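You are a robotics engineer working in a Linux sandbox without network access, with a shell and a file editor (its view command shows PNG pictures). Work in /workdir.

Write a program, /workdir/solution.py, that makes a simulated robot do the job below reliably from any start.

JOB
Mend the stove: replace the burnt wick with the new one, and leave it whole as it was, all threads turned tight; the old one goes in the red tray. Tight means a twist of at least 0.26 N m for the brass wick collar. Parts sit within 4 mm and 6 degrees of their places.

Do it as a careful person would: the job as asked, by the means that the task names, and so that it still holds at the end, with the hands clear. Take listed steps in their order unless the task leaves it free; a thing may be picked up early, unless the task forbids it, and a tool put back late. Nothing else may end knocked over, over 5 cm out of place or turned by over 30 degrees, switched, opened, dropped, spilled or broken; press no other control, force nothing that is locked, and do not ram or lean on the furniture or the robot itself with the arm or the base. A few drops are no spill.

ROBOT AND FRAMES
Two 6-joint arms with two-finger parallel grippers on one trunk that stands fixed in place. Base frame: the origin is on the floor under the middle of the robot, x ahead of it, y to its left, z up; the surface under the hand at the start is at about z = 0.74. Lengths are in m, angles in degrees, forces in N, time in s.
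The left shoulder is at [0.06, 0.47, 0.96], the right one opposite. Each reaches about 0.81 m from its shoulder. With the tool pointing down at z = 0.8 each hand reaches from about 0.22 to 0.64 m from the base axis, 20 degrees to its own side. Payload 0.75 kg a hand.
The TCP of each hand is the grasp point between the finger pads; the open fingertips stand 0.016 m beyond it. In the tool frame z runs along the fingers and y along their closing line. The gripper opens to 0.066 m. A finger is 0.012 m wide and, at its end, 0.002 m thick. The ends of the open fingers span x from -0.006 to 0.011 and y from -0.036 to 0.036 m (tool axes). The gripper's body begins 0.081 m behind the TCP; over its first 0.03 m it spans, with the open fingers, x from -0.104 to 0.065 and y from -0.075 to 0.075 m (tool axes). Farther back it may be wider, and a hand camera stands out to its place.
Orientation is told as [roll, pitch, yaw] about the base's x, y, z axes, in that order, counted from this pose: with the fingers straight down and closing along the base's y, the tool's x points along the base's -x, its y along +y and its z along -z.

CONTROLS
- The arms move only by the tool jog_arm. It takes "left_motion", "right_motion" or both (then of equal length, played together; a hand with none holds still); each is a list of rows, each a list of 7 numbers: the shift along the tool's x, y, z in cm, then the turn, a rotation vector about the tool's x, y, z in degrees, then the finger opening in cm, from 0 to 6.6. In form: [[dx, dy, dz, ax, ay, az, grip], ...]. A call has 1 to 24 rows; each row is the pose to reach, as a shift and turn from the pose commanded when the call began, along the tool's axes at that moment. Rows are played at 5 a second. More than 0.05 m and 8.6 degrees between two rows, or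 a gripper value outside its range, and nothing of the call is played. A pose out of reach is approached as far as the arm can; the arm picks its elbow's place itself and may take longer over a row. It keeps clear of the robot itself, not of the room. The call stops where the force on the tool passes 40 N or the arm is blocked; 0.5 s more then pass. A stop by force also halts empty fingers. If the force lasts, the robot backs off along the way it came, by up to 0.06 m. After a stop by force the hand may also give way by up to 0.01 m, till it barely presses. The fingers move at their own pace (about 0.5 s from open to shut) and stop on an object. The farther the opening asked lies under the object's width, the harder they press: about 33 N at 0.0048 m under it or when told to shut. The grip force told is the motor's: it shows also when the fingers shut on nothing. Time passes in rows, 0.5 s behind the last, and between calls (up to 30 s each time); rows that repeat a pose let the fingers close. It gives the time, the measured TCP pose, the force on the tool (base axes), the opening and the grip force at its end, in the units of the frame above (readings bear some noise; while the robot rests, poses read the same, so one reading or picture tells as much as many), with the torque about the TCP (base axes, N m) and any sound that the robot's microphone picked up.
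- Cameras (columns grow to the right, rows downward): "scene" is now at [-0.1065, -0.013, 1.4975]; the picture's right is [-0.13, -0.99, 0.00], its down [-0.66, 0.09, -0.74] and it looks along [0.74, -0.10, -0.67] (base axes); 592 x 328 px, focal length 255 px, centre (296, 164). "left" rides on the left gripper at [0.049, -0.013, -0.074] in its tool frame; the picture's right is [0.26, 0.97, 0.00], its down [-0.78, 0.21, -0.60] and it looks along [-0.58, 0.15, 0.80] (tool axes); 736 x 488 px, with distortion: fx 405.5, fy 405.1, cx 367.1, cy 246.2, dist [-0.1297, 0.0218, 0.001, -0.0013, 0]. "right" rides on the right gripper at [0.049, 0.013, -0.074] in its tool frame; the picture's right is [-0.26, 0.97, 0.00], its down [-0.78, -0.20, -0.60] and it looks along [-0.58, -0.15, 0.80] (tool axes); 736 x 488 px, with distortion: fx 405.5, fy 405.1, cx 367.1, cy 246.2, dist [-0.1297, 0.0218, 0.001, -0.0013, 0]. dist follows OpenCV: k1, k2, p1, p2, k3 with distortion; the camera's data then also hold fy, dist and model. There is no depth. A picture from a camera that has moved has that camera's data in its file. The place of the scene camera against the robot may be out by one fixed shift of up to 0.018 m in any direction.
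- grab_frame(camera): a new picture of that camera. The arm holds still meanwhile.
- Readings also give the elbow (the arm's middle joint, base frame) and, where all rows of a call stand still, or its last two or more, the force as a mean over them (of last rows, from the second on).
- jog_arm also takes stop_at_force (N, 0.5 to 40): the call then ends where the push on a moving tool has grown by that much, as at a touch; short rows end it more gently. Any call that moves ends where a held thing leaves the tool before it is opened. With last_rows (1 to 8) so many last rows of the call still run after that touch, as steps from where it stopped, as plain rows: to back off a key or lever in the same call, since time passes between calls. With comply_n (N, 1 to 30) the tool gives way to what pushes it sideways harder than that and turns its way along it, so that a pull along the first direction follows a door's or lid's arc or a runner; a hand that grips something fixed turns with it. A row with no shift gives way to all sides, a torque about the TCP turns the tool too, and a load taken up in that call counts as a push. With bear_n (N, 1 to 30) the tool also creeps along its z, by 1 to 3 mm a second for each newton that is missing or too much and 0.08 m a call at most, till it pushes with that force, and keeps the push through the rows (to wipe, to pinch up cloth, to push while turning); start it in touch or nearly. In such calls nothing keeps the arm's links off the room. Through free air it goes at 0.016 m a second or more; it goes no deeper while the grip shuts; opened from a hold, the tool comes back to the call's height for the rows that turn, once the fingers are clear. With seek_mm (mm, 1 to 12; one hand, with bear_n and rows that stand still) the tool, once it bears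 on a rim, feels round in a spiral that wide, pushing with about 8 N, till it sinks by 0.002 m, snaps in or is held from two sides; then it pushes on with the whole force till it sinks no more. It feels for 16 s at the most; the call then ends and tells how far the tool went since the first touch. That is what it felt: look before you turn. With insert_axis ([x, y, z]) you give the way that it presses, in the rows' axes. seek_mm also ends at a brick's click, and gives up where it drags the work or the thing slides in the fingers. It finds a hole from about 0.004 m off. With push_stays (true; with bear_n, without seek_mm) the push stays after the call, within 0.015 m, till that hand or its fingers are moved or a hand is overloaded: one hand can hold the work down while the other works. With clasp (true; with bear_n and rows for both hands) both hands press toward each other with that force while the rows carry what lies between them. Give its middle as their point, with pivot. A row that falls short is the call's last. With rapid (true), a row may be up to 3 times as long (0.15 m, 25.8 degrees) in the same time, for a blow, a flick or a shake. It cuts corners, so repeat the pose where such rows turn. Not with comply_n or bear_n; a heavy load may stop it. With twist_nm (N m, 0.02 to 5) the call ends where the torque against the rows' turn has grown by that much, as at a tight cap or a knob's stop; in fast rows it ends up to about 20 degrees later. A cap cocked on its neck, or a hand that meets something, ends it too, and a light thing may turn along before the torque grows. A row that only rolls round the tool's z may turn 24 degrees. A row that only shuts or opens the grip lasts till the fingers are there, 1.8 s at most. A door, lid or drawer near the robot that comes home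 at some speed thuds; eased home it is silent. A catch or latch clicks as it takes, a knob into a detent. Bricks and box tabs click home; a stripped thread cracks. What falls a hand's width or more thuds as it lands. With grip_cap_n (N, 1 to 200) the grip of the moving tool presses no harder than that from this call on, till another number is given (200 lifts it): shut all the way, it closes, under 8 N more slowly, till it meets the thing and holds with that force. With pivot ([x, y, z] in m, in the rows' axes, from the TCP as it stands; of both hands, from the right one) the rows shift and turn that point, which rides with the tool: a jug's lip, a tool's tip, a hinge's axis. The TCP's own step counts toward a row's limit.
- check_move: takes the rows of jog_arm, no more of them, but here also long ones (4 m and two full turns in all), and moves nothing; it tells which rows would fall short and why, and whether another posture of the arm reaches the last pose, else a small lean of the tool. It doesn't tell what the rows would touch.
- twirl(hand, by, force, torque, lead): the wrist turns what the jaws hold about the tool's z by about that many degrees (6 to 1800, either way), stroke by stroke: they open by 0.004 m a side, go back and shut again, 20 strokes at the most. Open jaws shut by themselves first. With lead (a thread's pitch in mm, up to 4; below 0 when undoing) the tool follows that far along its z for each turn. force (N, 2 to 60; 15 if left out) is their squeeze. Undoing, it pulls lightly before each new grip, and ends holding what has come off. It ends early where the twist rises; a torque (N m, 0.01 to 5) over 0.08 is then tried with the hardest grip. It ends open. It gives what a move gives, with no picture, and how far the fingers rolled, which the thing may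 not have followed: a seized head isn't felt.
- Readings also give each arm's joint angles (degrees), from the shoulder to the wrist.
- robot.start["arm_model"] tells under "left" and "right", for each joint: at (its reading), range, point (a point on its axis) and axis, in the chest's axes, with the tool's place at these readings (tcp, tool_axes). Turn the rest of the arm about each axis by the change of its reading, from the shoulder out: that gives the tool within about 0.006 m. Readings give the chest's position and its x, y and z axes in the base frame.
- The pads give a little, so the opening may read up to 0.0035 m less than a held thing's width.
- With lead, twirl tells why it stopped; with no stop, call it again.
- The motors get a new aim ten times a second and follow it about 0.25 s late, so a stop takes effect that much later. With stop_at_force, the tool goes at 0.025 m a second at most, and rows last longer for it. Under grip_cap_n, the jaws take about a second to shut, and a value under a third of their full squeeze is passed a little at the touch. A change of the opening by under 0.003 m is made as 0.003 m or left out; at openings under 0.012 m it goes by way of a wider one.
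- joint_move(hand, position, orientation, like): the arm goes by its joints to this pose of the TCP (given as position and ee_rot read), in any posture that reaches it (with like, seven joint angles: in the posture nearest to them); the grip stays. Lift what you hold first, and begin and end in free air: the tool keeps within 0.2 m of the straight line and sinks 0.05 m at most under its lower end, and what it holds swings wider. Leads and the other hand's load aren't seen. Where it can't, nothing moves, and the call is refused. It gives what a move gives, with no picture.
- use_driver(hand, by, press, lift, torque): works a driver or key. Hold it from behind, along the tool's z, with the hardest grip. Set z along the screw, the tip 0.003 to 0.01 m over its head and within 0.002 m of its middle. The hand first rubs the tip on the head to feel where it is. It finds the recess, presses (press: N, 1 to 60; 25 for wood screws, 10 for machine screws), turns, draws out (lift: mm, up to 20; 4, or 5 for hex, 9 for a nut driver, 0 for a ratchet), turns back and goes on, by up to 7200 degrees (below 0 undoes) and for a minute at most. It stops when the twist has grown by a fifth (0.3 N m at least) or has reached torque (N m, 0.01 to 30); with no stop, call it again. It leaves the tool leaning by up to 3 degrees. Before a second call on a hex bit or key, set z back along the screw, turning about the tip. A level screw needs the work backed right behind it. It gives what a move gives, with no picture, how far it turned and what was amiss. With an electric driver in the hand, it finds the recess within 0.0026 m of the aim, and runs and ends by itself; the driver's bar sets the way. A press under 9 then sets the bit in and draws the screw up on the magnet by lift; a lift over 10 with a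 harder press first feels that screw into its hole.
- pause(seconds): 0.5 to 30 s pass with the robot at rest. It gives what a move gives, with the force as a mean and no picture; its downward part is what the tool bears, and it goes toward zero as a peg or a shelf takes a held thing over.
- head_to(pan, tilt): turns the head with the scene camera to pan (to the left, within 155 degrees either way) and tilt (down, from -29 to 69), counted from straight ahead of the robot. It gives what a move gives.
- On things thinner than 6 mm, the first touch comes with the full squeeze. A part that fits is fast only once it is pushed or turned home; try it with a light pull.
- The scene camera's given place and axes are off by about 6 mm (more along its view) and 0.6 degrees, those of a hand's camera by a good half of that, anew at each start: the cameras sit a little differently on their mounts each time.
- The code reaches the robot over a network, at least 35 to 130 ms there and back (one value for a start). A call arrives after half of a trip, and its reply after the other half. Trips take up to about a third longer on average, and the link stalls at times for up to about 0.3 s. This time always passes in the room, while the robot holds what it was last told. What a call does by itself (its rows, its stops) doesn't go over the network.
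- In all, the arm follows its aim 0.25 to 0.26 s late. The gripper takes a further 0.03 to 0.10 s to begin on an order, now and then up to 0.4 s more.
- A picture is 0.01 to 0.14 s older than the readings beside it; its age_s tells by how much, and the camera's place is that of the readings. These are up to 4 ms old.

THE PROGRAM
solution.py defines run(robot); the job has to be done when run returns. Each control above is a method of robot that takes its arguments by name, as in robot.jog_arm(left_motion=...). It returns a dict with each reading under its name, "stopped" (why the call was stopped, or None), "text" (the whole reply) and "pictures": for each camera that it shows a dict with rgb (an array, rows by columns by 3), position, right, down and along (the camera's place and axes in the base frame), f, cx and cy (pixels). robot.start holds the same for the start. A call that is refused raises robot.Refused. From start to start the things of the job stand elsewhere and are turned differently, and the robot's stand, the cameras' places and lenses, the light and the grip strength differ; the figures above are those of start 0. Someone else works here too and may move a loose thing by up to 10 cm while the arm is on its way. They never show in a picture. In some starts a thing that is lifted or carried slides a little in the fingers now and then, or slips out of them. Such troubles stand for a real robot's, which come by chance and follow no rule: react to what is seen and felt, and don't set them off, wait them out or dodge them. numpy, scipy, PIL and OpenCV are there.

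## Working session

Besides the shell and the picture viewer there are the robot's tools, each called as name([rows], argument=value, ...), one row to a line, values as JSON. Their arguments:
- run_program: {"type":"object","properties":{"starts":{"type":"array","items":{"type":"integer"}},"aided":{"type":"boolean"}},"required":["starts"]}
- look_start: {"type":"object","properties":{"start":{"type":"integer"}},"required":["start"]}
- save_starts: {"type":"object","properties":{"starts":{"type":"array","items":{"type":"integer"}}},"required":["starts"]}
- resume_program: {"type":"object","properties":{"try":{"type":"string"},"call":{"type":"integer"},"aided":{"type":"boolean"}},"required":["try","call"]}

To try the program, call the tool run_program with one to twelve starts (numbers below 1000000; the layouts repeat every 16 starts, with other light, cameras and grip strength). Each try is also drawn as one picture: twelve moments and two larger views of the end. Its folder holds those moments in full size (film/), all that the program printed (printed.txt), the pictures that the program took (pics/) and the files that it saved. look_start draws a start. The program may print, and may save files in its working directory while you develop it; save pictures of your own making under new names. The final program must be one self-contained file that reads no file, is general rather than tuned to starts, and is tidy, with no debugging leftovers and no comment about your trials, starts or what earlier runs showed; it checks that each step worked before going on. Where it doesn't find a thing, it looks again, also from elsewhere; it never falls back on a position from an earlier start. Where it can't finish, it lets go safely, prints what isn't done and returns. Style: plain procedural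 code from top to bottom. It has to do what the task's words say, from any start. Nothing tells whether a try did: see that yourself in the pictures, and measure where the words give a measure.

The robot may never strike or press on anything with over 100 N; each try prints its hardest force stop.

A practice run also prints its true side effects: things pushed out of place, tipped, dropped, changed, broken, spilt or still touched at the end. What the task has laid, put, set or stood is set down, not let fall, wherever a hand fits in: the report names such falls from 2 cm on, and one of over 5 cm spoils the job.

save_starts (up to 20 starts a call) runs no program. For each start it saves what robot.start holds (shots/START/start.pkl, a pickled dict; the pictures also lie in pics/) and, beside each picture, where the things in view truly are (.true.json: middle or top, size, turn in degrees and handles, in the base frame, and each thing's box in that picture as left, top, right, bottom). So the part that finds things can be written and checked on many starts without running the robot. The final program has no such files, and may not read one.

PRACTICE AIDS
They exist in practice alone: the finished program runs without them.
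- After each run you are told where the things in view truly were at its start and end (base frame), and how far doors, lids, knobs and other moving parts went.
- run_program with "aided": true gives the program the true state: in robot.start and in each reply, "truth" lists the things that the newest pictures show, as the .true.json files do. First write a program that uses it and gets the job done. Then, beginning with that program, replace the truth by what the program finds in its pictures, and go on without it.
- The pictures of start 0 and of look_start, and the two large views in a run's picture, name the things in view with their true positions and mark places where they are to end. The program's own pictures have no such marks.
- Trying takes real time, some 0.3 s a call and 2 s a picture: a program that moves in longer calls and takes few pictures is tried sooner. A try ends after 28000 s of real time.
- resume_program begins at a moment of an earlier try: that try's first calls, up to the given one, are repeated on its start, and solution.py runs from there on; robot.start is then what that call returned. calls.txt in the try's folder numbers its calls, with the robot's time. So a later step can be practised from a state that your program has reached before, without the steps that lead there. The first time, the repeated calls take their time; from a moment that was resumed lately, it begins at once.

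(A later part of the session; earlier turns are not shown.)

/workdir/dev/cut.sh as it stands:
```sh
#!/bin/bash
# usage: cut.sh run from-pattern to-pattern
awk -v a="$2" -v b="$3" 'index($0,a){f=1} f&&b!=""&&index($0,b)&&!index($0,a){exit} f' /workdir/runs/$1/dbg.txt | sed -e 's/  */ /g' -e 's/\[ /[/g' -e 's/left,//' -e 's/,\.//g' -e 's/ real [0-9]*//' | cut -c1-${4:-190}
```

```bash
cd /workdir && bash dev/cut.sh 019_start15 'bring(top plate' 'ENDX' 220; echo ------; sed -n 596,612p runs/019_start9/dbg.txt | cut -c1-220; echo -----; sed -n 676,700p runs/019_start9/dbg.txt | cut -c1-220; echo ----; sed -n 122,150p runs/019_start2/dbg.txt | cut -c1-220
```

```text
bring(top plate,table) [call 32 t 74]
 plan_carry(top plate,table) -> left lean 0
 pick_up(top plate) [call 32 t 74]
 travel(.) -> calls 2 p=[524.7 275.5 950.4] err=[-1.1 -0.1 -2.5] 0.6deg F=[-3. 1.6 -0.6] Tz=0.02 gap=29.7 q6=-90.1
 look 11 left call 35
 observe(.,tank) -> True sh 0.63 n 133 moved [0.3 0.4 0.6] [-0.1 -0. 0.3] at [600.4 248.9 741. ] tilt 0.1 yaw -89.4 truth d=[11. -2. -26.] tilt 0 yaw -90.0
 observe(.,top plate) -> True sh 0.70 n 76 moved [-0. -0. -0.] [0. -0.3 0. ] at [600.3 249. 893. ] tilt 0.4 yaw -89.4 truth d=[0. -1. 1.] tilt 0 yaw -90.0
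 move(.) -> calls 1 p=[525.6 275.7 915.9] err=[-0.2 -0.2 -1.7] 0.3deg F=[0.3 0.3 0.1] Tz=-0.03 gap=29.7 q6=-89.9
 settle(0.0013) -> calls 2 p=[525.5 276.2 916.8] err=[-0.3 0.3 -0.8] 0.2deg F=[-3.4 1.3 -0.4] Tz=0.0 gap=29.7 q6=-89.9
 set_fingers(0.0,200.0) -> calls 1 p=[525.8 276. 916.9] err=[-0. 0.1 -0.7] 0.1deg F=[-0.6 0.8 0. ] Tz=-0.02 gap=4.9 q6=-89.9
 lift_off(left) [call 39 t 89]
 move(.,{'step': 0.007}) -> calls 1 p=[524.5 276.3 942.8] err=[-1.3 0.4 -5.7] 1.0deg F=[-3.8 2.4 -4.9] Tz=0.02 gap=4.9 q6=-89.9
 settle(0.005) -> calls 1 p=[526.1 276. 946.6] err=[0.3 0.1 -1.9] 0.1deg F=[-1.4 0.5 -3.3] Tz=-0.02 gap=4.9 q6=-89.9
 set_down(table) [call 41 t 94]
 # 42 jog_arm stopped: stopped in row 7 (left hand): the held thing left the tool; the commanded pose is now the measured one {}
 !! travel(.) the top plate slipped out of the fingers
 find(top plate) [call 42 t 96]
 inspect(top plate,0.16,0.32) [call 42 t 96]
 travel(.) -> calls 1 p=[486. 386.1 932.1] err=[0.2 -0.1 -2. ] 0.3deg F=[1.8 -0.8 0.8] Tz=0.0 gap=65.9 q6=3.5
 look 12 left call 44
 search(.,top plate,0.16) -> ['sh 0.60 li 0.33 n 101 [627. 457. 760.] tilt 180 yaw 180', 'sh 0.60 li 0.26 n 101 [627. 457. 760.] tilt 180 yaw 180', 'sh 0.53 li 0.23 n 87 [627. 457. 740.] tilt 0 yaw 0']
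 inspect(top plate,0.16,0.32) -> True
 plan_carry(top plate,table) -> None
 !! free_spot(0.082) there is no room on the table
 free_spot(0.082) -> [0.34 -0.1011 0.7404]
 plan_carry(top plate,table) -> None
 !! bring(top plate,table) the top plate cannot be brought to its place from where it is
travel(.) -> calls 1 p=[362. 500.2 1051.4] err=[1.8 0.2 1.4] 0.1deg F=[2.1 -1.1 1. ] Tz=0.01 gap=65.9 q6=-8.3
END calls 45 t 104.5 cpu 14
------
    travel(left,.) ->  calls 1 p=[403.   53.5 852.2] err=[-1.  -1.5 -1.2] 0.5deg F=[-1.   0.6 -0.2] Tz=0.03 gap=66.0 q6=2.1
    look 62 left call 408
    observe(.,burner cone,.,.) -> True sh 0.69 n 79 moved [ 0.2 -0.  -0. ] [ 0.  -0.1  0. ] at [401.5  56.9 740.6] tilt 0.6 yaw -111.2 truth d=[-1.  2.  1.] tilt 0 yaw -107.0
    move(left,.,.) ->  calls 1 p=[402.7  53.6 815.9] err=[-1.5 -1.3 -2.5] 0.5deg F=[ 1.  -1.7 -1.2] Tz=-0.06 gap=66.0 q6=2.2
    settle(left,0.0013) ->  calls 2 p=[403.7  54.8 818.2] err=[-0.4 -0.1 -0.2] 0.2deg F=[-2.7  1.4 -0.6] Tz=-0.03 gap=66.0 q6=1.8
    set_fingers(left,0.0,20.0) ->  calls 1 p=[405.   53.7 818.8] err=[ 0.8 -1.2  0.4] 0.4deg F=[ 0.2  0.  -0.3] Tz=-0.03 gap=56.4 q6=1.8
    lift_off(left) [call 412 t 852 real 1176]
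      move(left,.,.,{'step': 0.007}) ->  calls 1 p=[404.8  55.3 835.6] err=[ 0.6  0.4 -2.8] 0.4deg F=[-0.3  1.2 -1.5] Tz=-0.03 gap=56.4 q6=1.6
      settle(left,0.005) ->  calls 0 p=[404.8  55.3 835.6] err=[ 0.6  0.4 -2.8] 0.4deg F=[-0.3  1.2 -1.5] Tz=-0.03 gap=56.4 q6=1.6
  set_down(left,tank) [call 413 t 854 real 1180]
  # 414 jog_arm stopped: stopped in row 5 (left hand): the held thing left the tool; the commanded pose is now the measured one {}
    !! travel(left,.) the burner cone slipped out of the fingers
  find(burner cone) [call 414 t 857 real 1183]
    inspect(burner cone,.,0.16,0.32) [call 414 t 857 real 1183]
      travel(left,.) ->  calls 1 p=[316.6 158.1 958.2] err=[-0.5  0.3 -2. ] 0.4deg F=[-1.1  1.1 -1.3] Tz=-0.1 gap=65.8 q6=7.2
      look 63 left call 416
      search(.,burner cone,.,0.16) -> ['sh 0.64 li 0.85 n 49 [387.  41. 741.] tilt 0 yaw -0', 'sh 0.64 li 0.82 n 49 [387.  42. 741.] tilt 0 yaw 0']
-----
    observe(.,tank,.,.,.) -> True sh 0.77 n 157 moved [0.9 1.5 0.5] [-0.1 -0.2 -0.5] at [550.8 200.4 740. ] tilt 0.2 yaw -90.2 truth d=[ 14.  -1. -27.] tilt 0 yaw -91.0
    observe(.,chimney,.,.) -> True sh 0.87 n 152 moved [ 0. -0. -0.] [-0. -0. -0.] at [550.6 200.5 796. ] tilt 0.3 yaw -90.2 truth d=[ 0.  2. -0.] tilt 0 yaw -87.0
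  in_place chimney tank True [ 0.  -0.1 -0. ] [-0. -0. -0.]
bring(top plate,chimney) [call 460 t 952 real 1322]
  plan_carry(top plate,chimney) -> left lean 0
  pick_up(left,top plate,.) [call 460 t 952 real 1322]
    travel(left,.) ->  calls 1 p=[546.8 651.2 797.1] err=[-2.   1.5 -3.6] 0.2deg F=[ 2.1  1.  -1.1] Tz=-0.03 gap=30.4 q6=-86.7
    look 70 left call 462
    observe(.,top plate,.,.) -> True sh 0.55 n 94 moved [-0.5 -0.2 -0. ] [ 0.   0.1 -0. ] at [621.1 680.  740.6] tilt 0.1 yaw -40.3 truth d=[1. 1. 1.] tilt 0 yaw -41.0
    move(left,.,.) ->  calls 1 p=[547.8 649.4 765.8] err=[-0.4 -0.1  0. ] 0.3deg F=[-1.   0.2  0.5] Tz=0.03 gap=30.4 q6=-86.6
    settle(left,0.0013) ->  calls 0 p=[547.8 649.4 765.8] err=[-0.4 -0.1  0. ] 0.3deg F=[-1.   0.2  0.5] Tz=0.03 gap=30.4 q6=-86.6
    set_fingers(left,0.0,200.0) ->  calls 1 p=[548.4 649.6 765.8] err=[ 0.2  0.1 -0. ] 0.2deg F=[1.4 0.4 0.3] Tz=0.06 gap=5.7 q6=-86.6
    lift_off(left) [call 464 t 962 real 1334]
      move(left,.,.,{'step': 0.007}) ->  calls 1 p=[544.1 646.7 774.8] err=[ -4.2  -2.7 -11. ] 1.4deg F=[ 1.7  1.  -4.9] Tz=0.01 gap=5.7 q6=-86.4
      settle(left,0.005) ->  calls 1 p=[546.2 649.7 782.7] err=[-2.1  0.2 -3. ] 0.4deg F=[ 0.5  0.3 -3.8] Tz=0.11 gap=5.7 q6=-86.4
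  set_down(left,chimney) [call 466 t 966 real 1342]
  # 467 jog_arm stopped: stopped in row 6 (left hand): the held thing left the tool; the commanded pose is now the measured one {}
    !! travel(left,.) the top plate slipped out of the fingers
  find(top plate) [call 467 t 968 real 1345]
    inspect(top plate,.,0.16,0.32) [call 467 t 968 real 1345]
      travel(left,.) ->  calls 1 p=[522.  516.7 927.6] err=[ 0.9  0.2 -1.4] 0.1deg F=[ 1.5  0.  -0.1] Tz=0.03 gap=65.8 q6=7.2
      look 71 left call 469
      search(.,top plate,.,0.16) -> ['sh 0.68 li 0.29 n 108 [627. 631. 740.] tilt 0 yaw -0', 'sh 0.68 li 0.25 n 108 [628. 632. 740.] tilt 0 yaw 0', 'sh 0.68 li 0.22 n 108 [628. 631. 740.] tilt 0 yaw -0']
    inspect(top plate,.,0.16,0.32) -> True
  plan_carry(top plate,chimney) -> left lean 0
----
    look 16 left call 74
    observe(.,chimney,.,.) -> True sh 0.89 n 151 moved [2.4 0.9 0.1] [-0.1 -0.6 -0. ] at [403.  650.4 740.1] tilt 0.6 yaw -37.4 truth d=[ 0.  1. -0.] tilt 0 yaw -37.0
  in_place chimney table True [3.  0.8 0.1] [-0.4 -0.5 52.6]
bring(burner cone,table) [call 74 t 162 real 246]
  plan_carry(burner cone,table) -> left lean 15
  pick_up(left,burner cone,.) [call 74 t 162 real 246]
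    travel(left,.) ->  calls 1 p=[549.8 250.1 915.1] err=[-1.7  0.6 -1. ] 0.5deg F=[-1.8 -0.7 -0.4] Tz=-0.05 gap=65.9 q6=2.3
    look 17 left call 76
    observe(.,tank,.,.,.) -> True sh 0.71 n 149 moved [-0.3  0.1  1.8] [ 0.  -0.2 -0. ] at [549.8 250.  741.8] tilt 0.2 yaw -89.5 truth d=[ 12.  -1. -26.] tilt 0 yaw -90.0
    observe(.,burner cone,.,.) -> True sh 0.64 n 101 moved [ 0.1 -0.1 -0.1] [-0.2 -0.  -0. ] at [549.8 249.8 804.7] tilt 0.2 yaw -89.5 truth d=[-0. -0.  2.] tilt 0 yaw -90.0
    move(left,.,.) ->  calls 1 p=[552.  249.7 883. ] err=[-0.2  0.9  0.6] 0.1deg F=[-0.8  1.   0.1] Tz=0.02 gap=65.9 q6=2.6
    settle(left,0.0013) ->  calls 0 p=[552.  249.7 883. ] err=[-0.2  0.9  0.6] 0.1deg F=[-0.8  1.   0.1] Tz=0.02 gap=65.9 q6=2.6
    set_fingers(left,0.0,20.0) ->  calls 1 p=[552.  249.7 883.1] err=[-0.2  0.9  0.6] 0.1deg F=[-0.8  1.4 -0.2] Tz=0.01 gap=57.3 q6=2.6
    lift_off(left) [call 78 t 172 real 257]
  # 79 jog_arm stopped: stopped in row 14 (left hand): the held thing left the tool; the commanded pose is now the measured one {}
      move(left,.,.,{'step': 0.007}) -> stopped in row 14 (l calls 1 p=[552.6 249.5 970.8] err=[0. 0. 0.] 0.0deg F=[ 0.9 -0.3 -2.3] Tz=0.0 gap=34.2 q6=2.6
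      !! lift_off(left) the burner cone does not come up
  set_down(left,table) [call 79 t 175 real 263]
    !! travel(left,.) the burner cone slipped out of the fingers
  find(burner cone) [call 80 t 180 real 267]
    inspect(burner cone,.,0.16,0.32) [call 80 t 180 real 267]
      travel(left,.) ->  calls 1 p=[322.3 410.3 959.1] err=[ 0.1  0.8 -0.8] 0.1deg F=[ 0.7 -0.2 -0.6] Tz=0.0 gap=65.9 q6=9.9
      look 18 left call 82
      search(.,burner cone,.,0.16) -> []
    inspect(burner cone,.,0.16,0.32) -> False
    travel(left,.) ->  calls 1 p=[ 357.8  498.6 1047.3] err=[-2.3 -1.4 -2.6] 0.5deg F=[-0.1 -1.3 -1.8] Tz=0.03 gap=65.9 q6=-4.0
    look 19 scene call 85
    search(.,burner cone,.,0.75) -> ['sh 0.40 li 0.56 n 13 [322. 695. 739.] tilt 0 yaw 0']
    inspect(burner cone,.,0.06,0.28) [call 85 t 189 real 284]
```

```bash
cd /workdir && grep -h "observe_held(.,left) \|observe_held(.,right)" runs/019_start*/dbg.txt -c; for s in 2 3 4 5 6 8 9 10 11 12 13 15; do echo "== $s"; grep -A3 "set_down(" runs/019_start$s/dbg.txt | grep "observe_held" | sed -e 's/  */ /g' -e 's/observe_held(.,left) ->//' -e 's/\[ /[/g'| cut -c1-80; done 2>/dev/null | head -150
```

```text
14
15
1
14
1
3
16
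19
8
11
14
17
== 2
  True sh 0.94 n 180 moved [-0.6 -1.3 0.9] [-0.3 0.5 0.2] at [601.9 517.7 766. ]
  True sh 0.50 n 61 moved [1.1 -0.8 -3. ] [0.2 0.1 -0.6] at [621.4 728. 758. ] t
  True sh 0.83 n 95 moved [-0.1 0.4 0.1] [0.2 -0.2 0.2] at [400.2 651. 761.7] ti
== 3
  True sh 0.96 n 173 moved [-0.3 -0.4 0.6] [0.1 0.3 0.1] at [601.5 469.4 763.3] 
  False sh 0.18 n 23 moved [0.1 -4. -6.9] [-6.3 1.9 -1.2] at [619.9 682.1 761.2]
  True sh 0.81 n 91 moved [-0.3 0.8 0.6] [-0.1 -0.4 0.5] at [400.6 601.7 762.5] 
  True sh 0.71 n 131 moved [-1.2 -0. -0. ] [0.5 0.1 0.1] at [458.9 379.3 761.5] 
  True sh 0.70 n 75 moved [-0.3 -0.3 -0.5] [-0.4 -0.1 0.1] at [392.4 288.1 761.1
  True sh 0.79 n 251 moved [-0.2 0.5 -0.1] [0.3 -0.9 -0. ] at [360. 190. 758.4] 
  True sh 0.84 n 164 moved [0.1 -0.2 0.4] [-1.1 -1.6 0.1] at [538.8 -13.2 797.3]
  True sh 0.82 n 142 moved [0.1 -0. -0.1] [-0.1 0.1 -0. ] at [411.6 69. 757.5] t
  True sh 0.83 n 166 moved [0.5 0.3 0.2] [-0.1 -0.7 -0.1] at [538.5 -8.5 793.2] 
  True sh 0.66 n 140 moved [0.3 -0.2 1.3] [-0.1 -0.4 0. ] at [549.6 201. 881.3] 
  True sh 0.81 n 260 moved [-1.2 0.9 1.1] [0. -0. -0.] at [549.9 201.4 884.3] ti
  True sh 0.87 n 89 moved [-0. 0.4 0.1] [0.1 -0.1 -0.1] at [551.9 204.3 881.2] t
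  True sh 0.75 n 127 moved [0. -1.6 0.3] [-0.2 -0.9 0.4] at [552.7 200.2 899.5] 
  True sh 0.81 n 93 moved [-0.7 1. 0.4] [-0.1 0.2 0.5] at [550.8 200.9 905.2] ti
  True sh 0.68 n 46 moved [0.2 0.3 -0.6] [0.6 0.7 0.1] at [556.6 196.2 928.4] ti
  True sh 0.93 n 125 moved [-0. 0.2 0.7] [-0. -0. 0.] at [552.7 198.5 933.2] til
== 4
  True sh 0.96 n 174 moved [0.3 0. 1. ] [-0.6 1.5 0. ] at [579.6 537. 765.6] til
  True sh 0.42 n 49 moved [-0.7 2.3 -2.3] [-0.1 0.4 1.1] at [640. 711.3 762.4] t
  True sh 0.85 n 99 moved [-0. 0.2 -0. ] [-0.1 0.1 0. ] at [402.3 697.1 764.2] t
  True sh 0.75 n 139 moved [-0.1 0.1 0. ] [-0.2 -0.1 -0.1] at [458.9 479.2 758. 
  True sh 0.78 n 79 moved [0.7 0.4 0.3] [-0.4 -0.1 -0.2] at [393.9 386.8 763.3] 
  True sh 0.75 n 236 moved [-0.1 0.9 -0. ] [-0.7 -2.1 -0.1] at [360.4 288.4 761.
  True sh 0.86 n 127 moved [0.3 -0.7 0.3] [0.1 -0. 0. ] at [359.8 -5. 762.7] til
 observe_held(.,right) -> True sh 0.82 n 130 moved [-0.7 0.5 0.7] [0.5 -0.4 -0.2
 observe_held(.,right) -> True sh 0.85 n 149 moved [0.1 0.8 0.4] [0.4 -0.6 -0.1]
 observe_held(.,right) -> True sh 0.85 n 132 moved [-0. -0. -0.1] [-0.1 -0. 0. ]
 observe_held(.,right) -> True sh 0.80 n 141 moved [1.1 0.7 0.9] [0.5 -1.1 -0. ]
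  True sh 0.68 n 140 moved [0.3 0.7 1.5] [0. -0.3 -0.1] at [550.4 301. 878.2] ti
  True sh 0.78 n 242 moved [0.3 0.1 0.4] [-0.1 -0.5 -0. ] at [546.5 300.8 881.5]
  False sh 0.16 n 50 moved [3.5 0.9 2.3] [2.8 -0.5 -0. ] at [550.1 300.2 881.9] 
  True sh 0.83 n 80 moved [-0.8 -0.6 -0.1] [-0.4 0.1 0.2] at [544.2 296.6 882. ]
  True sh 0.76 n 124 moved [0.1 -0.7 0.1] [0.2 -0.8 0.2] at [545.4 293.9 900.5] 
  True sh 0.77 n 92 moved [0.6 1.3 0. ] [-0. 0.1 0.6] at [547. 295.4 904.4] tilt
  True sh 0.53 n 52 moved [-0. 1.7 -2.2] [1.3 0.4 0.7] at [550.1 292.4 927.9] ti
  True sh 0.94 n 125 moved [-0. -0.1 -1.4] [2. 2.1 0. ] at [545.6 294.7 935.5] t
== 5
  True sh 0.96 n 174 moved [-0.3 0.5 -1.9] [3.4 2.7 -0.2] at [337.8 85.8 761.1] 
  True sh 0.50 n 72 moved [-1. 1.5 -14.5] [-1.8 4.6 0.8] at [590.2 566.4 746.7] 
  True sh 0.83 n 93 moved [0.4 -1.1 -0.2] [-0.2 0.3 -0.5] at [400.4 702.1 759. ]
  True sh 0.68 n 138 moved [-0.8 0.7 0.2] [0.1 0.7 -0.1] at [319.3 314.2 759.8] 
  True sh 0.82 n 78 moved [1.2 -0.8 -0.4] [-0.2 -0.5 0.1] at [393.1 390.8 760.4]
  True sh 0.80 n 251 moved [0.4 -0.4 -0.4] [0.6 -0.6 0. ] at [441.4 482.5 758.6]
  True sh 0.86 n 170 moved [1.9 0.8 0.5] [-0.3 -1.1 -0.2] at [544.8 28.5 790.1] 
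  True sh 0.67 n 117 moved [0.1 -0.1 -0.1] [-0.1 0. -0. ] at [479.8 133.7 757.6]
== 6
  True sh 0.96 n 176 moved [-0.3 -0.3 -1.1] [0. 3. 0.1] at [597.8 473.2 761.7] t
  False sh 0.36 n 39 moved [1. -2.1 -2.7] [-1.6 -0.2 -0.9] at [620.4 685.4 760.2
  True sh 0.85 n 91 moved [-0.2 0.9 0.2] [-0. -0.6 0.6] at [402.6 604.4 761.7] t
  True sh 0.68 n 116 moved [-0.3 -0.6 0. ] [-0.7 0.3 0. ] at [464.1 382. 762.8] 
  True sh 0.86 n 83 moved [-0.1 -0.6 0.5] [-0.6 0.1 0.1] at [390.7 292.6 761.7] 
  True sh 0.73 n 212 moved [0.2 0.5 -0.2] [0.5 -0.7 0. ] at [362.1 194. 763.7] t
  True sh 0.88 n 122 moved [0.3 -1.1 0.4] [0.4 -0.1 0. ] at [361.5 2.4 759.3] ti
 observe_held(.,right) -> True sh 0.88 n 126 moved [0.4 0. 0.3] [0.1 -0.1 0.1] a
 observe_held(.,right) -> True sh 0.88 n 126 moved [0.9 -0. 0.6] [0. -0. 0.2] at
 observe_held(.,right) -> True sh 0.90 n 128 moved [1.3 -0.1 0.7] [-0.2 -0.5 0.3
 observe_held(.,right) -> True sh 0.89 n 146 moved [0.1 -0.3 0.7] [0.1 0.2 0.1] 
== 8
  True sh 0.94 n 203 moved [-0.9 0.4 -0.2] [-0.2 -0.1 -0. ] at [589.4 537.5 761.
  True sh 0.51 n 73 moved [-1. 2.5 -2.1] [-0.2 0.5 1.3] at [638.2 711.5 758.5] t
  True sh 0.88 n 132 moved [-0.5 -0.6 -0.1] [0.1 0.4 -0.2] at [399.1 696.6 763.2
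  True sh 0.76 n 130 moved [-0.8 -0.3 0.3] [0.1 0.3 0.1] at [458. 476.5 758.7] t
  True sh 0.67 n 57 moved [0.5 0.3 0. ] [-0.3 0. -0.1] at [390. 386.4 759.6] til
  True sh 0.77 n 210 moved [-0.3 0.5 -0.3] [0.6 0.1 0. ] at [363.4 287.4 760.5] 
  True sh 0.86 n 154 moved [-0.3 0.3 0.2] [-0. -0.4 0. ] at [549.6 31.8 790.5] t
  True sh 0.67 n 123 moved [-0.9 0.1 1.4] [-0.1 -0.1 0. ] at [547.7 300.8 878.1]
  True sh 0.79 n 221 moved [-0.3 -0.6 0.3] [-0.3 -0.3 0.2] at [549.1 294.3 881. 
  True sh 0.76 n 64 moved [-1. -0.1 -0.3] [-0.5 0.3 0. ] at [541.4 295.1 882.4] 
  True sh 0.81 n 124 moved [-1. -0.5 0.5] [0.5 -0.4 0.2] at [541.8 292.9 901.2] 
  True sh 0.86 n 127 moved [-0.1 -0.2 0.3] [0.3 0.3 -0.2] at [545.7 293. 907.2] 
  False sh 0.39 n 48 moved [1.2 1.3 -5.7] [-1.1 1.6 0.8] at [544.2 290.6 927.4] 
  True sh 0.91 n 136 moved [0. 0.3 0.4] [0.4 0.4 -0.1] at [539.6 293.3 934.1] ti
== 9
  True sh 0.94 n 177 moved [-0.1 0.1 0.5] [0.2 0.1 0.1] at [602.3 469.3 765. ] t
  True sh 0.45 n 58 moved [0.4 -1.1 -3.4] [-0.7 1. -0.5] at [621.2 681.2 758.5] 
  True sh 0.87 n 104 moved [0.1 0.4 -0.7] [0.6 -0.4 0. ] at [401.2 600.5 758.5] 
  True sh 0.65 n 109 moved [0.5 -1.1 0.8] [-0. 1. 0.1] at [463.1 382. 762.7] til
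  True sh 0.89 n 82 moved [-0.7 -0.6 0.2] [0.3 -0.5 0.2] at [389.5 289.7 758.5] 
  True sh 0.69 n 199 moved [0.2 -0.2 -0.2] [-0.3 -0.5 0. ] at [364.5 187.1 763.7
  True sh 0.87 n 121 moved [-0.6 0.2 0.3] [0.5 0.3 0.1] at [318.1 -41.3 765.6] t
 observe_held(.,right) -> True sh 0.65 n 122 moved [1.2 0.5 0.9] [0.5 -1.1 0. ] 
  True sh 0.68 n 139 moved [0.2 -1.5 0. ] [-0.7 0.1 0.2] at [548.8 199. 882.1] t
  True sh 0.71 n 202 moved [-1. -1.3 0.8] [-0.2 -0.6 0.1] at [545.9 198.4 882.5]
  True sh 0.82 n 77 moved [-0.8 -0.3 0.3] [-0.9 0.5 0.1] at [552.8 204.6 882.1] 
  False sh 0.28 n 41 moved [-1.6 -1.9 -6.6] [-1.1 -3.7 1.1] at [549.5 202.9 903.
  True sh 0.72 n 116 moved [-0.9 1. -10. ] [-0.5 -0.3 -0. ] at [400. 54.3 754.6]
  True sh 0.75 n 118 moved [0.2 -0.9 -0.2] [-0.3 -1. 0.2] at [548. 199.9 906.6] 
  True sh 0.63 n 74 moved [-2.3 3.7 -0.9] [2. 0.4 0.6] at [547.8 203.6 905. ] ti
  True sh 0.58 n 52 moved [0.1 2. -0.5] [0.5 0.3 0.9] at [547.5 203.3 923.1] til
  True sh 0.88 n 133 moved [-0.2 0. 1. ] [-0.5 -0.3 0.2] at [550.9 201.7 936. ] 
== 10
  True sh 0.97 n 171 moved [-0.4 0.6 0.6] [-0.1 0.1 -0. ] at [591.1 531.9 763.8]
  False sh 0.35 n 46 moved [0.6 -1.3 -6.2] [-0.7 3.2 -0.8] at [619.4 731. 759.5]
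  True sh 0.82 n 98 moved [0.2 0.9 0.1] [0.2 -0.3 0.3] at [401.8 650.3 761. ] ti
  True sh 0.77 n 139 moved [0.2 -0.1 0.4] [-0.3 -1.1 -0. ] at [459.5 429.5 758.4
  True sh 0.77 n 76 moved [-0.7 -0.2 -0. ] [-0.3 -0. 0.1] at [389.4 339. 759.3] 
  True sh 0.79 n 229 moved [0.4 0.3 0.1] [0.8 -0.5 0. ] at [362.8 238.6 761.1] t
  True sh 0.83 n 159 moved [1.1 -1.2 1.4] [-0.5 -0.9 0. ] at [524.8 -14. 791.2] 
  True sh 0.66 n 136 moved [0.4 -0.2 1.3] [-0.1 -0.5 0. ] at [548.2 250.2 881.2]
  True sh 0.77 n 234 moved [0.9 0.6 0.7] [-0.5 -0.5 -0.2] at [550.2 250.7 883. ]
  True sh 0.81 n 75 moved [0.7 0.6 0.1] [0.2 -0.4 -0.1] at [552.4 256.6 880.5] t
  True sh 0.80 n 128 moved [0.5 1. 0. ] [0.1 -0.4 -0.2] at [552.6 250.4 900.4] t
  True sh 0.74 n 89 moved [-0.6 1.8 0.2] [0.1 0.1 0.8] at [546.8 249.6 904.6] ti
  True sh 0.54 n 56 moved [1. 0. -0.5] [0.5 0.4 0.1] at [556.9 241.7 934.4] tilt
  True sh 0.93 n 130 moved [-0. 0.8 1. ] [-0.1 -0.1 -0.1] at [551.1 250.3 942.5]
== 11
  True sh 0.92 n 211 moved [-0.4 -0.1 0.7] [0.3 0.2 0.1] at [601.6 472.8 763.4] 
  True sh 0.53 n 70 moved [0.9 -1.6 -3.5] [-0. 0.7 -0.9] at [620.6 682.8 759.2] 
  True sh 0.86 n 124 moved [-0.4 0.8 0.2] [0.3 -0.4 0.5] at [402.8 606.7 764.8] 
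  True sh 0.69 n 114 moved [-0. -0.6 0.5] [-0.6 0. 0. ] at [460.7 381.2 760.9] t
  True sh 0.89 n 82 moved [-1.2 -0.3 -5.7] [-0.6 0.4 0.2] at [390.9 290.8 757. ]
  True sh 0.76 n 206 moved [0.4 0.3 -0.1] [1. -0.3 0. ] at [361.2 191.3 763.3] t
  True sh 0.86 n 116 moved [0.4 0.7 0.4] [0.1 -0.1 -0.1] at [330.7 26.5 758.6] t
 observe_held(.,right) -> True sh 0.89 n 151 moved [0.6 -0.3 0.5] [-0.5 -0.2 0.1
  True sh 0.71 n 128 moved [0.3 -0.9 1.8] [-0.5 -0.5 0.1] at [548.3 205.1 882.1]
  True sh 0.78 n 223 moved [0. -0.4 0.7] [-0.1 -0.4 0.1] at [549.8 203. 882.2] t
  True sh 0.82 n 68 moved [0.9 0.6 0.1] [0. -0.2 -0.1] at [550.5 207.8 884. ] ti
  True sh 0.79 n 123 moved [0.8 -0.2 0.6] [0.2 -1.1 0.1] at [551.8 204.4 901.3] 
  True sh 0.84 n 119 moved [0.4 0.8 0.7] [0. -0.4 0.4] at [551.3 201.6 902. ] ti
  True sh 0.68 n 75 moved [-0.5 -1.9 -2. ] [0.5 0.8 -0.9] at [552. 192.7 931.2] 
  True sh 0.91 n 157 moved [-0.1 0.6 0.7] [-0. -0.3 0. ] at [549.7 203.2 938.7] 
== 12
  True sh 0.96 n 152 moved [-0.4 0.2 0.8] [0.3 0.2 0. ] at [602.3 422.4 765.6] t
== 13
  True sh 0.94 n 186 moved [-0.6 0.1 0.8] [0.1 0.5 0.1] at [603.1 519.6 766.1] t
  True sh 0.46 n 53 moved [1.9 -1.6 -2.9] [0.1 0.4 -1.1] at [622.6 727.2 758. ] 
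  True sh 0.85 n 97 moved [0.4 0.2 -0.1] [-0.1 0.1 -0. ] at [401.2 648.6 760. ] 
  True sh 0.72 n 125 moved [-0.3 0.1 0.3] [-0.3 -1.6 -0. ] at [461. 428.5 762.6]
  True sh 0.70 n 67 moved [0.4 -0.5 0.3] [-0.4 -0.2 0. ] at [392.7 335.7 761.7] 
  True sh 0.75 n 215 moved [0.5 0.1 0. ] [1. 0.2 0. ] at [361.3 237.7 762.1] til
  True sh 0.91 n 147 moved [0.6 0.2 0.1] [0.2 0. -0.1] at [380.8 51.4 789.3] til
  True sh 0.68 n 129 moved [1. 0.9 1.1] [0.2 -0.7 -0.3] at [548.3 248.2 883.7] t
  True sh 0.78 n 227 moved [0.3 -0. 0.3] [-0.1 -0.4 -0. ] at [548.6 250.2 883.3]
  True sh 0.75 n 68 moved [0.4 -1.3 0.3] [-0.7 -0.1 0.1] at [549. 247.7 883.5] t
  True sh 0.72 n 113 moved [-1. -0.8 0.4] [0.2 -0.7 0.4] at [546.6 246.4 900.6] 
  True sh 0.83 n 95 moved [-0.4 1.3 0.2] [0.1 0.3 0.6] at [546.2 250.8 901.1] ti
  True sh 0.54 n 49 moved [-0.1 -1.1 -1. ] [0.3 0.3 -0.5] at [549. 245.2 923.9] 
  True sh 0.88 n 125 moved [-0.1 0.6 0.5] [0.3 0.4 0. ] at [547.7 248.1 939.1] t
== 15
  True sh 0.92 n 151 moved [-1.2 -0.5 0.2] [0.7 0.1 0.1] at [327.4 798. 755.2] t
```

```bash
cd /workdir && for p in "pan rest" "top plate" "chimney" "burner cone" "flame spreader" "wick collar" "burnt wick" "new wick"; do echo "== $p"; for s in 3 4 8 9 10 11 13; do awk -v p="$p" 'index($0,"pick_up(left,"p){f=1} f&&/lift_off/{g=1;next} g&&/move\(/{print; f=0; g=0}' runs/019_start$s/dbg.txt | sed -e 's/.*err=/err=/' -e 's/  */ /g' | cut -c1-70 | tr '\n' '|'; echo; done; done | cut -c1-200 | head -36
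```

```text
== pan rest
err=[-0.7 0.6 -7.6] 0.8deg F=[ 6.5 -3.2 -1.8] Tz=0.0 gap=7.7 q6=-17.7|err=[-3.8 0.3 -5.8] 1.1deg F=[ 3.5 0.1 -4.5] Tz=-0.01 gap=7.7 q6=0.9|
err=[ 0.2 1.1 -7.9] 1.0deg F=[ 1.4 -0.6 -3.5] Tz=-0.01 gap=7.7 q6=-22.|err=[ -3.7 -0.9 -10.1] 1.1deg F=[ 1.6 0.2 -4.6] Tz=0.02 gap=7.7 q6=3.7|
err=[-0.3 1.1 -7.7] 1.0deg F=[ 3.9 -1.5 -3. ] Tz=0.02 gap=7.6 q6=-23.8|err=[-1.4 0.1 -3.4] 0.7deg F=[ 2.4 0.5 -3.6] Tz=-0.05 gap=7.6 q6=2.5|
err=[ 1.1 -0.4 -5.4] 0.3deg F=[ 5.9 -2.7 -2.4] Tz=-0.02 gap=7.8 q6=-14|err=[-2.9 -0. -8.9] 1.0deg F=[ 0.3 0.4 -4. ] Tz=0.0 gap=7.8 q6=2.8|
err=[-0.4 -0.6 -8. ] 0.9deg F=[ 2.2 -2.3 -2.8] Tz=-0.03 gap=7.7 q6=-25|err=[-2.7 -0.4 -8.7] 0.8deg F=[ 1. -0.3 -4.2] Tz=-0.01 gap=7.7 q6=-4.8|
err=[-1.2 1.9 -6.7] 1.1deg F=[-4.5 3.1 -5.2] Tz=-0.01 gap=7.6 q6=-17.3|err=[-6.1 -0.9 -9. ] 1.8deg F=[-2.8 -1. -4.6] Tz=0.06 gap=7.6 q6=0.4|
err=[-1.2 0.5 -6.7] 1.0deg F=[-0.2 0.7 -4.8] Tz=-0.03 gap=7.6 q6=-23.7|err=[-5.6 -1.5 -9.7] 1.4deg F=[ 2.4 0.8 -4.8] Tz=0.03 gap=7.6 q6=-1.5|
== top plate
err=[-2. 1.2 -5.9] 0.9deg F=[ 1.2 -0.8 -2.8] Tz=0.0 gap=5.8 q6=-89.0|err=[-4.6 -2.3 -8.9] 1.4deg F=[ 0.6 -0.2 -4.5] Tz=0.03 gap=5.8 q6=-88.|
err=[-1.3 -0.7 -5.4] 0.8deg F=[ 0.4 0. -3.8] Tz=0.01 gap=4.8 q6=-84.3|err=[-5.2 -1.2 -8.5] 1.7deg F=[ 3.9 0.6 -4. ] Tz=0.01 gap=4.8 q6=-85.8|
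err=[-2.1 0.8 -5. ] 0.9deg F=[-1.1 -0.1 -2.9] Tz=0.05 gap=5.0 q6=-86.0|err=[-4.7 -2.5 -8.1] 1.2deg F=[ 5.1 2.3 -4.2] Tz=-0.01 gap=5.0 q6=-87.|
err=[-2.1 1.4 -6.4] 1.1deg F=[-2.3 1.6 -3.8] Tz=-0.01 gap=5.7 q6=-86.4|err=[ -4.2 -2.7 -11. ] 1.4deg F=[ 1.7 1. -4.9] Tz=0.01 gap=5.7 q6=-86.|err=[-3.6 -1. -6.6] 1.3deg F=[ 4.7 1.3 -3.7] Tz=0.02 gap=5
err=[-1.2 0.4 -4.9] 1.0deg F=[-1.1 1. -3.1] Tz=0.03 gap=4.9 q6=-92.9|err=[-4.1 -2.6 -9.3] 1.5deg F=[ 4.1 1.4 -4.3] Tz=0.02 gap=4.9 q6=-93.8|
err=[-3. 1.5 -6.4] 1.1deg F=[ 0.8 -1.3 -2.2] Tz=0.0 gap=5.6 q6=-89.3|err=[-3.4 -1.4 -7.1] 0.8deg F=[ 4. 2.6 -3.6] Tz=0.02 gap=5.6 q6=-89.0|
err=[-1.7 0.7 -5.6] 0.8deg F=[-0.2 -0.2 -3.3] Tz=-0.04 gap=4.8 q6=-91.|err=[-5.6 -1.7 -7.9] 1.6deg F=[-2.9 -1.3 -3.8] Tz=0.0 gap=4.8 q6=-91.3|
== chimney
err=[-1.3 -0.2 -8.7] 1.1deg F=[ 6.9 -4.7 -1.1] Tz=0.0 gap=4.1 q6=-88.9|err=[-2.8 -2.7 -3.2] 1.1deg F=[-1.6 -0.4 -3.9] Tz=0.06 gap=4.1 q6=-88.|
err=[-1.4 1.3 -6.2] 1.1deg F=[ 1.9 0.3 -3. ] Tz=-0.02 gap=4.3 q6=-84.9|err=[-3.4 -0.8 -3.4] 0.8deg F=[ 0.7 -0.2 -3.4] Tz=0.06 gap=4.3 q6=-86.|
err=[ -0.9 0.2 -10.7] 1.5deg F=[ 1.7 -0.5 -3.8] Tz=-0.05 gap=4.3 q6=-8|err=[-1.6 -1.5 -4.1] 0.8deg F=[ 1.3 0. -3.1] Tz=0.04 gap=4.3 q6=-87.5|
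err=[-1.2 0.1 -6.9] 0.9deg F=[-1.9 1.4 -3.8] Tz=-0.01 gap=4.2 q6=-86.6|err=[-4. -1.4 -3.9] 0.9deg F=[-2.1 -0.1 -3.7] Tz=-0.01 gap=3.4 q6=-87.|
err=[-1.3 1. -6.8] 0.9deg F=[ 0.2 -0.6 -2.6] Tz=0.02 gap=4.4 q6=-94.2|err=[-2.9 -0.8 -2. ] 0.5deg F=[-1. 0.5 -4.2] Tz=-0.03 gap=4.3 q6=-94.7|
err=[-1.5 0.6 -5.8] 1.2deg F=[-2.8 0.8 -4.9] Tz=-0.02 gap=3.9 q6=-89.4|err=[-0.5 -0.7 -1.5] 0.3deg F=[ 0.4 -0.6 -3.3] Tz=0.01 gap=3.9 q6=-89.|
err=[-0.8 0.1 -7.6] 1.0deg F=[-2. -0.5 -3.3] Tz=0.02 gap=4.4 q6=-91.0|err=[-2. -0.5 -3.4] 0.9deg F=[-0.6 -0.8 -3.3] Tz=0.01 gap=4.2 q6=-92.0|
== burner cone
err=[-0.5 -0.5 -3. ] 0.4deg F=[ 0.8 -0.2 -1.1] Tz=-0.01 gap=57.1 q6=0.|err=[-0.9 -0.1 0.2] 0.2deg F=[ 1.1 -1.5 -0.3] Tz=-0.05 gap=57.1 q6=0.5|
err=[-1.4 0.5 -4.1] 0.7deg F=[ 2.8 -1.4 -0.1] Tz=0.05 gap=57.4 q6=4.9|err=[-2.8 -1.1 -2.1] 0.7deg F=[-2.2 -0.5 -2.6] Tz=0.0 gap=57.4 q6=1.8|
err=[ 1.8 -1.1 -3.4] 0.2deg F=[ 3.8 -0.5 0.2] Tz=-0.02 gap=57.2 q6=2.9|err=[ 1. -1.7 -1. ] 0.4deg F=[-1.2 -0.2 -1.7] Tz=-0.02 gap=57.2 q6=2.4|
err=[-2. 0.7 -4.1] 0.8deg F=[-0.2 0.2 -2.7] Tz=-0.01 gap=57.2 q6=2.9|err=[-0.6 1.3 -0.7] 0.2deg F=[-0.9 -0.1 -0.6] Tz=0.05 gap=56.4 q6=1.0|err=[ 0.6 0.4 -2.8] 0.4deg F=[-0.3 1.2 -1.5] Tz=-0.03 gap=56.
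err=[-1.4 0.4 -3.3] 0.6deg F=[-2.7 0.9 -1.9] Tz=0.02 gap=57.3 q6=-4.6|err=[-1.7 -0.1 -1.2] 0.4deg F=[ 0.1 0.6 -2.1] Tz=-0.01 gap=57.4 q6=-6.|
err=[-1.5 0.9 -4.3] 1.0deg F=[-3.4 2.3 -2.6] Tz=-0.05 gap=57.1 q6=0.2|err=[-0.9 1.1 -0.7] 0.4deg F=[-0.1 0.5 -1.4] Tz=-0.03 gap=57.1 q6=-0.8|
err=[-0.5 0.4 -5.8] 0.7deg F=[ 3.1 -1.2 -0.1] Tz=-0.01 gap=57.4 q6=-1.|err=[-1.6 -0.8 -1. ] 0.4deg F=[-1.9 0.6 -0.5] Tz=-0.03 gap=57.4 q6=-3.|
== flame spreader
err=[ 0.8 1.2 -1.1] 0.1deg F=[ 1.8 -1.1 -1.5] Tz=0.0 gap=43.3 q6=0.6|err=[-1.1 0.7 -1.3] 0.3deg F=[-1.3 0.8 -1.1] Tz=0.05 gap=43.3 q6=2.3|
err=[-0.6 -0.5 -1. ] 0.3deg F=[-2.2 0.8 -2. ] Tz=-0.02 gap=43.2 q6=4.8|err=[-0. -0.7 -0. ] 0.3deg F=[ 0.9 -0.5 -0.9] Tz=-0.01 gap=43.2 q6=4.7|
err=[-1. -0.1 -2.4] 0.4deg F=[ 0.5 0.3 -1.8] Tz=0.02 gap=43.2 q6=3.0|err=[-2.4 0.6 -0.8] 0.6deg F=[ 0.5 -0.1 -1.5] Tz=0.03 gap=43.6 q6=6.0|
```

```bash
cd /workdir && for s in 2 3 4 5 6 8 9 10 11 13; do awk 'index($0,"pick_up(left,top plate"){f=1} f&&/observe_held/{print; f=0}' runs/019_start$s/dbg.txt | sed -e 's/  */ /g' -e 's/observe_held(.,left) ->//' -e 's/\[ /[/g' | cut -c1-200; done; cat dev/lib.py
```

```text
  True sh 0.50 n 61 moved [1.1 -0.8 -3. ] [0.2 0.1 -0.6] at [621.4 728. 758. ] tilt 0.4 yaw -42.1 truth d=[1. -0. -1.] tilt 1 yaw -43.0
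  False sh 0.18 n 23 moved [0.1 -4. -6.9] [-6.3 1.9 -1.2] at [619.9 682.1 761.2] tilt 0.1 yaw -41.2 truth d=[10. 0. 3.] tilt 2 yaw -40.0
  True sh 0.68 n 46 moved [0.2 0.3 -0.6] [0.6 0.7 0.1] at [556.6 196.2 928.4] tilt 0.3 yaw -90.9 truth d=[2. 1. 1.] tilt 1 yaw -90.0
  True sh 0.42 n 49 moved [-0.7 2.3 -2.3] [-0.1 0.4 1.1] at [640. 711.3 762.4] tilt 0.4 yaw -47.1 truth d=[0. -2. 0.] tilt 1 yaw -46.0
  True sh 0.53 n 52 moved [-0. 1.7 -2.2] [1.3 0.4 0.7] at [550.1 292.4 927.9] tilt 0.7 yaw -89.1 truth d=[1. -3. 2.] tilt 1 yaw -88.0
  True sh 0.50 n 72 moved [-1. 1.5 -14.5] [-1.8 4.6 0.8] at [590.2 566.4 746.7] tilt 4.5 yaw -60.2 truth d=[4. 5. -0.] tilt 5 yaw -58.0
  False sh 0.36 n 39 moved [1. -2.1 -2.7] [-1.6 -0.2 -0.9] at [620.4 685.4 760.2] tilt 0.3 yaw -39.9 truth d=[2. 4. 2.] tilt 1 yaw -41.0
  True sh 0.51 n 73 moved [-1. 2.5 -2.1] [-0.2 0.5 1.3] at [638.2 711.5 758.5] tilt 0.5 yaw -47.4 truth d=[8. -1. 0.] tilt 1 yaw -45.0
  False sh 0.39 n 48 moved [1.2 1.3 -5.7] [-1.1 1.6 0.8] at [544.2 290.6 927.4] tilt 0.4 yaw -90.9 truth d=[3. -4. 2.] tilt 2 yaw -87.0
  True sh 0.45 n 58 moved [0.4 -1.1 -3.4] [-0.7 1. -0.5] at [621.2 681.2 758.5] tilt 1.2 yaw -40.6 truth d=[2. 1. -0.] tilt 2 yaw -42.0
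  True sh 0.58 n 52 moved [0.1 2. -0.5] [0.5 0.3 0.9] at [547.5 203.3 923.1] tilt 0.6 yaw -134.0 truth d=[-0. 2. 1.] tilt 2 yaw -87.0
  False sh 0.35 n 46 moved [0.6 -1.3 -6.2] [-0.7 3.2 -0.8] at [619.4 731. 759.5] tilt 0.1 yaw -40.5 truth d=[-8. 3. 1.] tilt 1 yaw -43.0
  True sh 0.54 n 56 moved [1. 0. -0.5] [0.5 0.4 0.1] at [556.9 241.7 934.4] tilt 0.4 yaw -89.4 truth d=[1. 1. 3.] tilt 1 yaw -92.0
  True sh 0.53 n 70 moved [0.9 -1.6 -3.5] [-0. 0.7 -0.9] at [620.6 682.8 759.2] tilt 0.6 yaw -41.1 truth d=[1. 4. -2.] tilt 2 yaw -42.0
  True sh 0.68 n 75 moved [-0.5 -1.9 -2. ] [0.5 0.8 -0.9] at [552. 192.7 931.2] tilt 0.1 yaw -91.1 truth d=[1. 4. 0.] tilt 0 yaw -93.0
  True sh 0.46 n 53 moved [1.9 -1.6 -2.9] [0.1 0.4 -1.1] at [622.6 727.2 758. ] tilt 0.3 yaw -42.0 truth d=[4. -1. -0.] tilt 1 yaw -43.0
  True sh 0.54 n 49 moved [-0.1 -1.1 -1. ] [0.3 0.3 -0.5] at [549. 245.2 923.9] tilt 0.2 yaw -90.7 truth d=[1. -1. 1.] tilt 1 yaw -92.0
import glob,pickle,time,sys,json
for _f in sorted(glob.glob('/workdir/src/[1-8]*.py')): exec(compile(open(_f).read(),_f,'exec'))
np.set_printoptions(precision=4,suppress=True,linewidth=170)
def overlay(view,solids,frame=np.eye(4),others=(),img=None,scale=1,col=(255,0,255),gamma=0.7,gap=4):
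    if img is None: img=cv2.resize((255*(view['rgb']/255)**gamma).astype('uint8'),None,fx=scale,fy=scale,interpolation=cv2.INTER_CUBIC)
    if solids:
        pts,n,st=visible_edges(view,*seen_from(view,frame,solids,list(others)),gap)
        for u in project(view,pts): cv2.circle(img,tuple(np.round(((u+0.5)*scale-0.5)*16).astype(int)),12,col,-1,cv2.LINE_AA,4)
    return img
def sheet(imgs,out='/workdir/pics/m.png',cols=2):
    h=max(i.shape[0] for i in imgs);w=max(i.shape[1] for i in imgs);rows=(len(imgs)+cols-1)//cols
    W=np.zeros((h*rows,w*cols,3),'uint8')
    for k,i in enumerate(imgs): W[(k//cols)*h:(k//cols)*h+i.shape[0],(k%cols)*w:(k%cols)*w+i.shape[1]]=i
    cv2.imwrite(out,W[...,::-1])
def fmt(T): return f"{(T[:3,3]*1000).round(1)} {turn_of(T).round(1)}"
import io,types
class _U(pickle.Unpickler):
    def find_class(s,m,n): return Record if n=='Record' else super().find_class(m,n)
def load_view(run,n,remodel=True):
    d=pickle.load(open(f'/workdir/runs/{run}/v/{n:03d}.pkl','rb'))
    describe_things();fresh={t.name:t.solids for t in world.things}
    vars(world).update(_U(io.BytesIO(d['world'])).load())
    if remodel:
        for t in world.things: t.solids=fresh[t.name]
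    v=prepare(d['pic']);v.update(pose=d['pose'],cover=d['cover'],truth=d['truth'],hand=d['hand'],call=d['call']);return v
```

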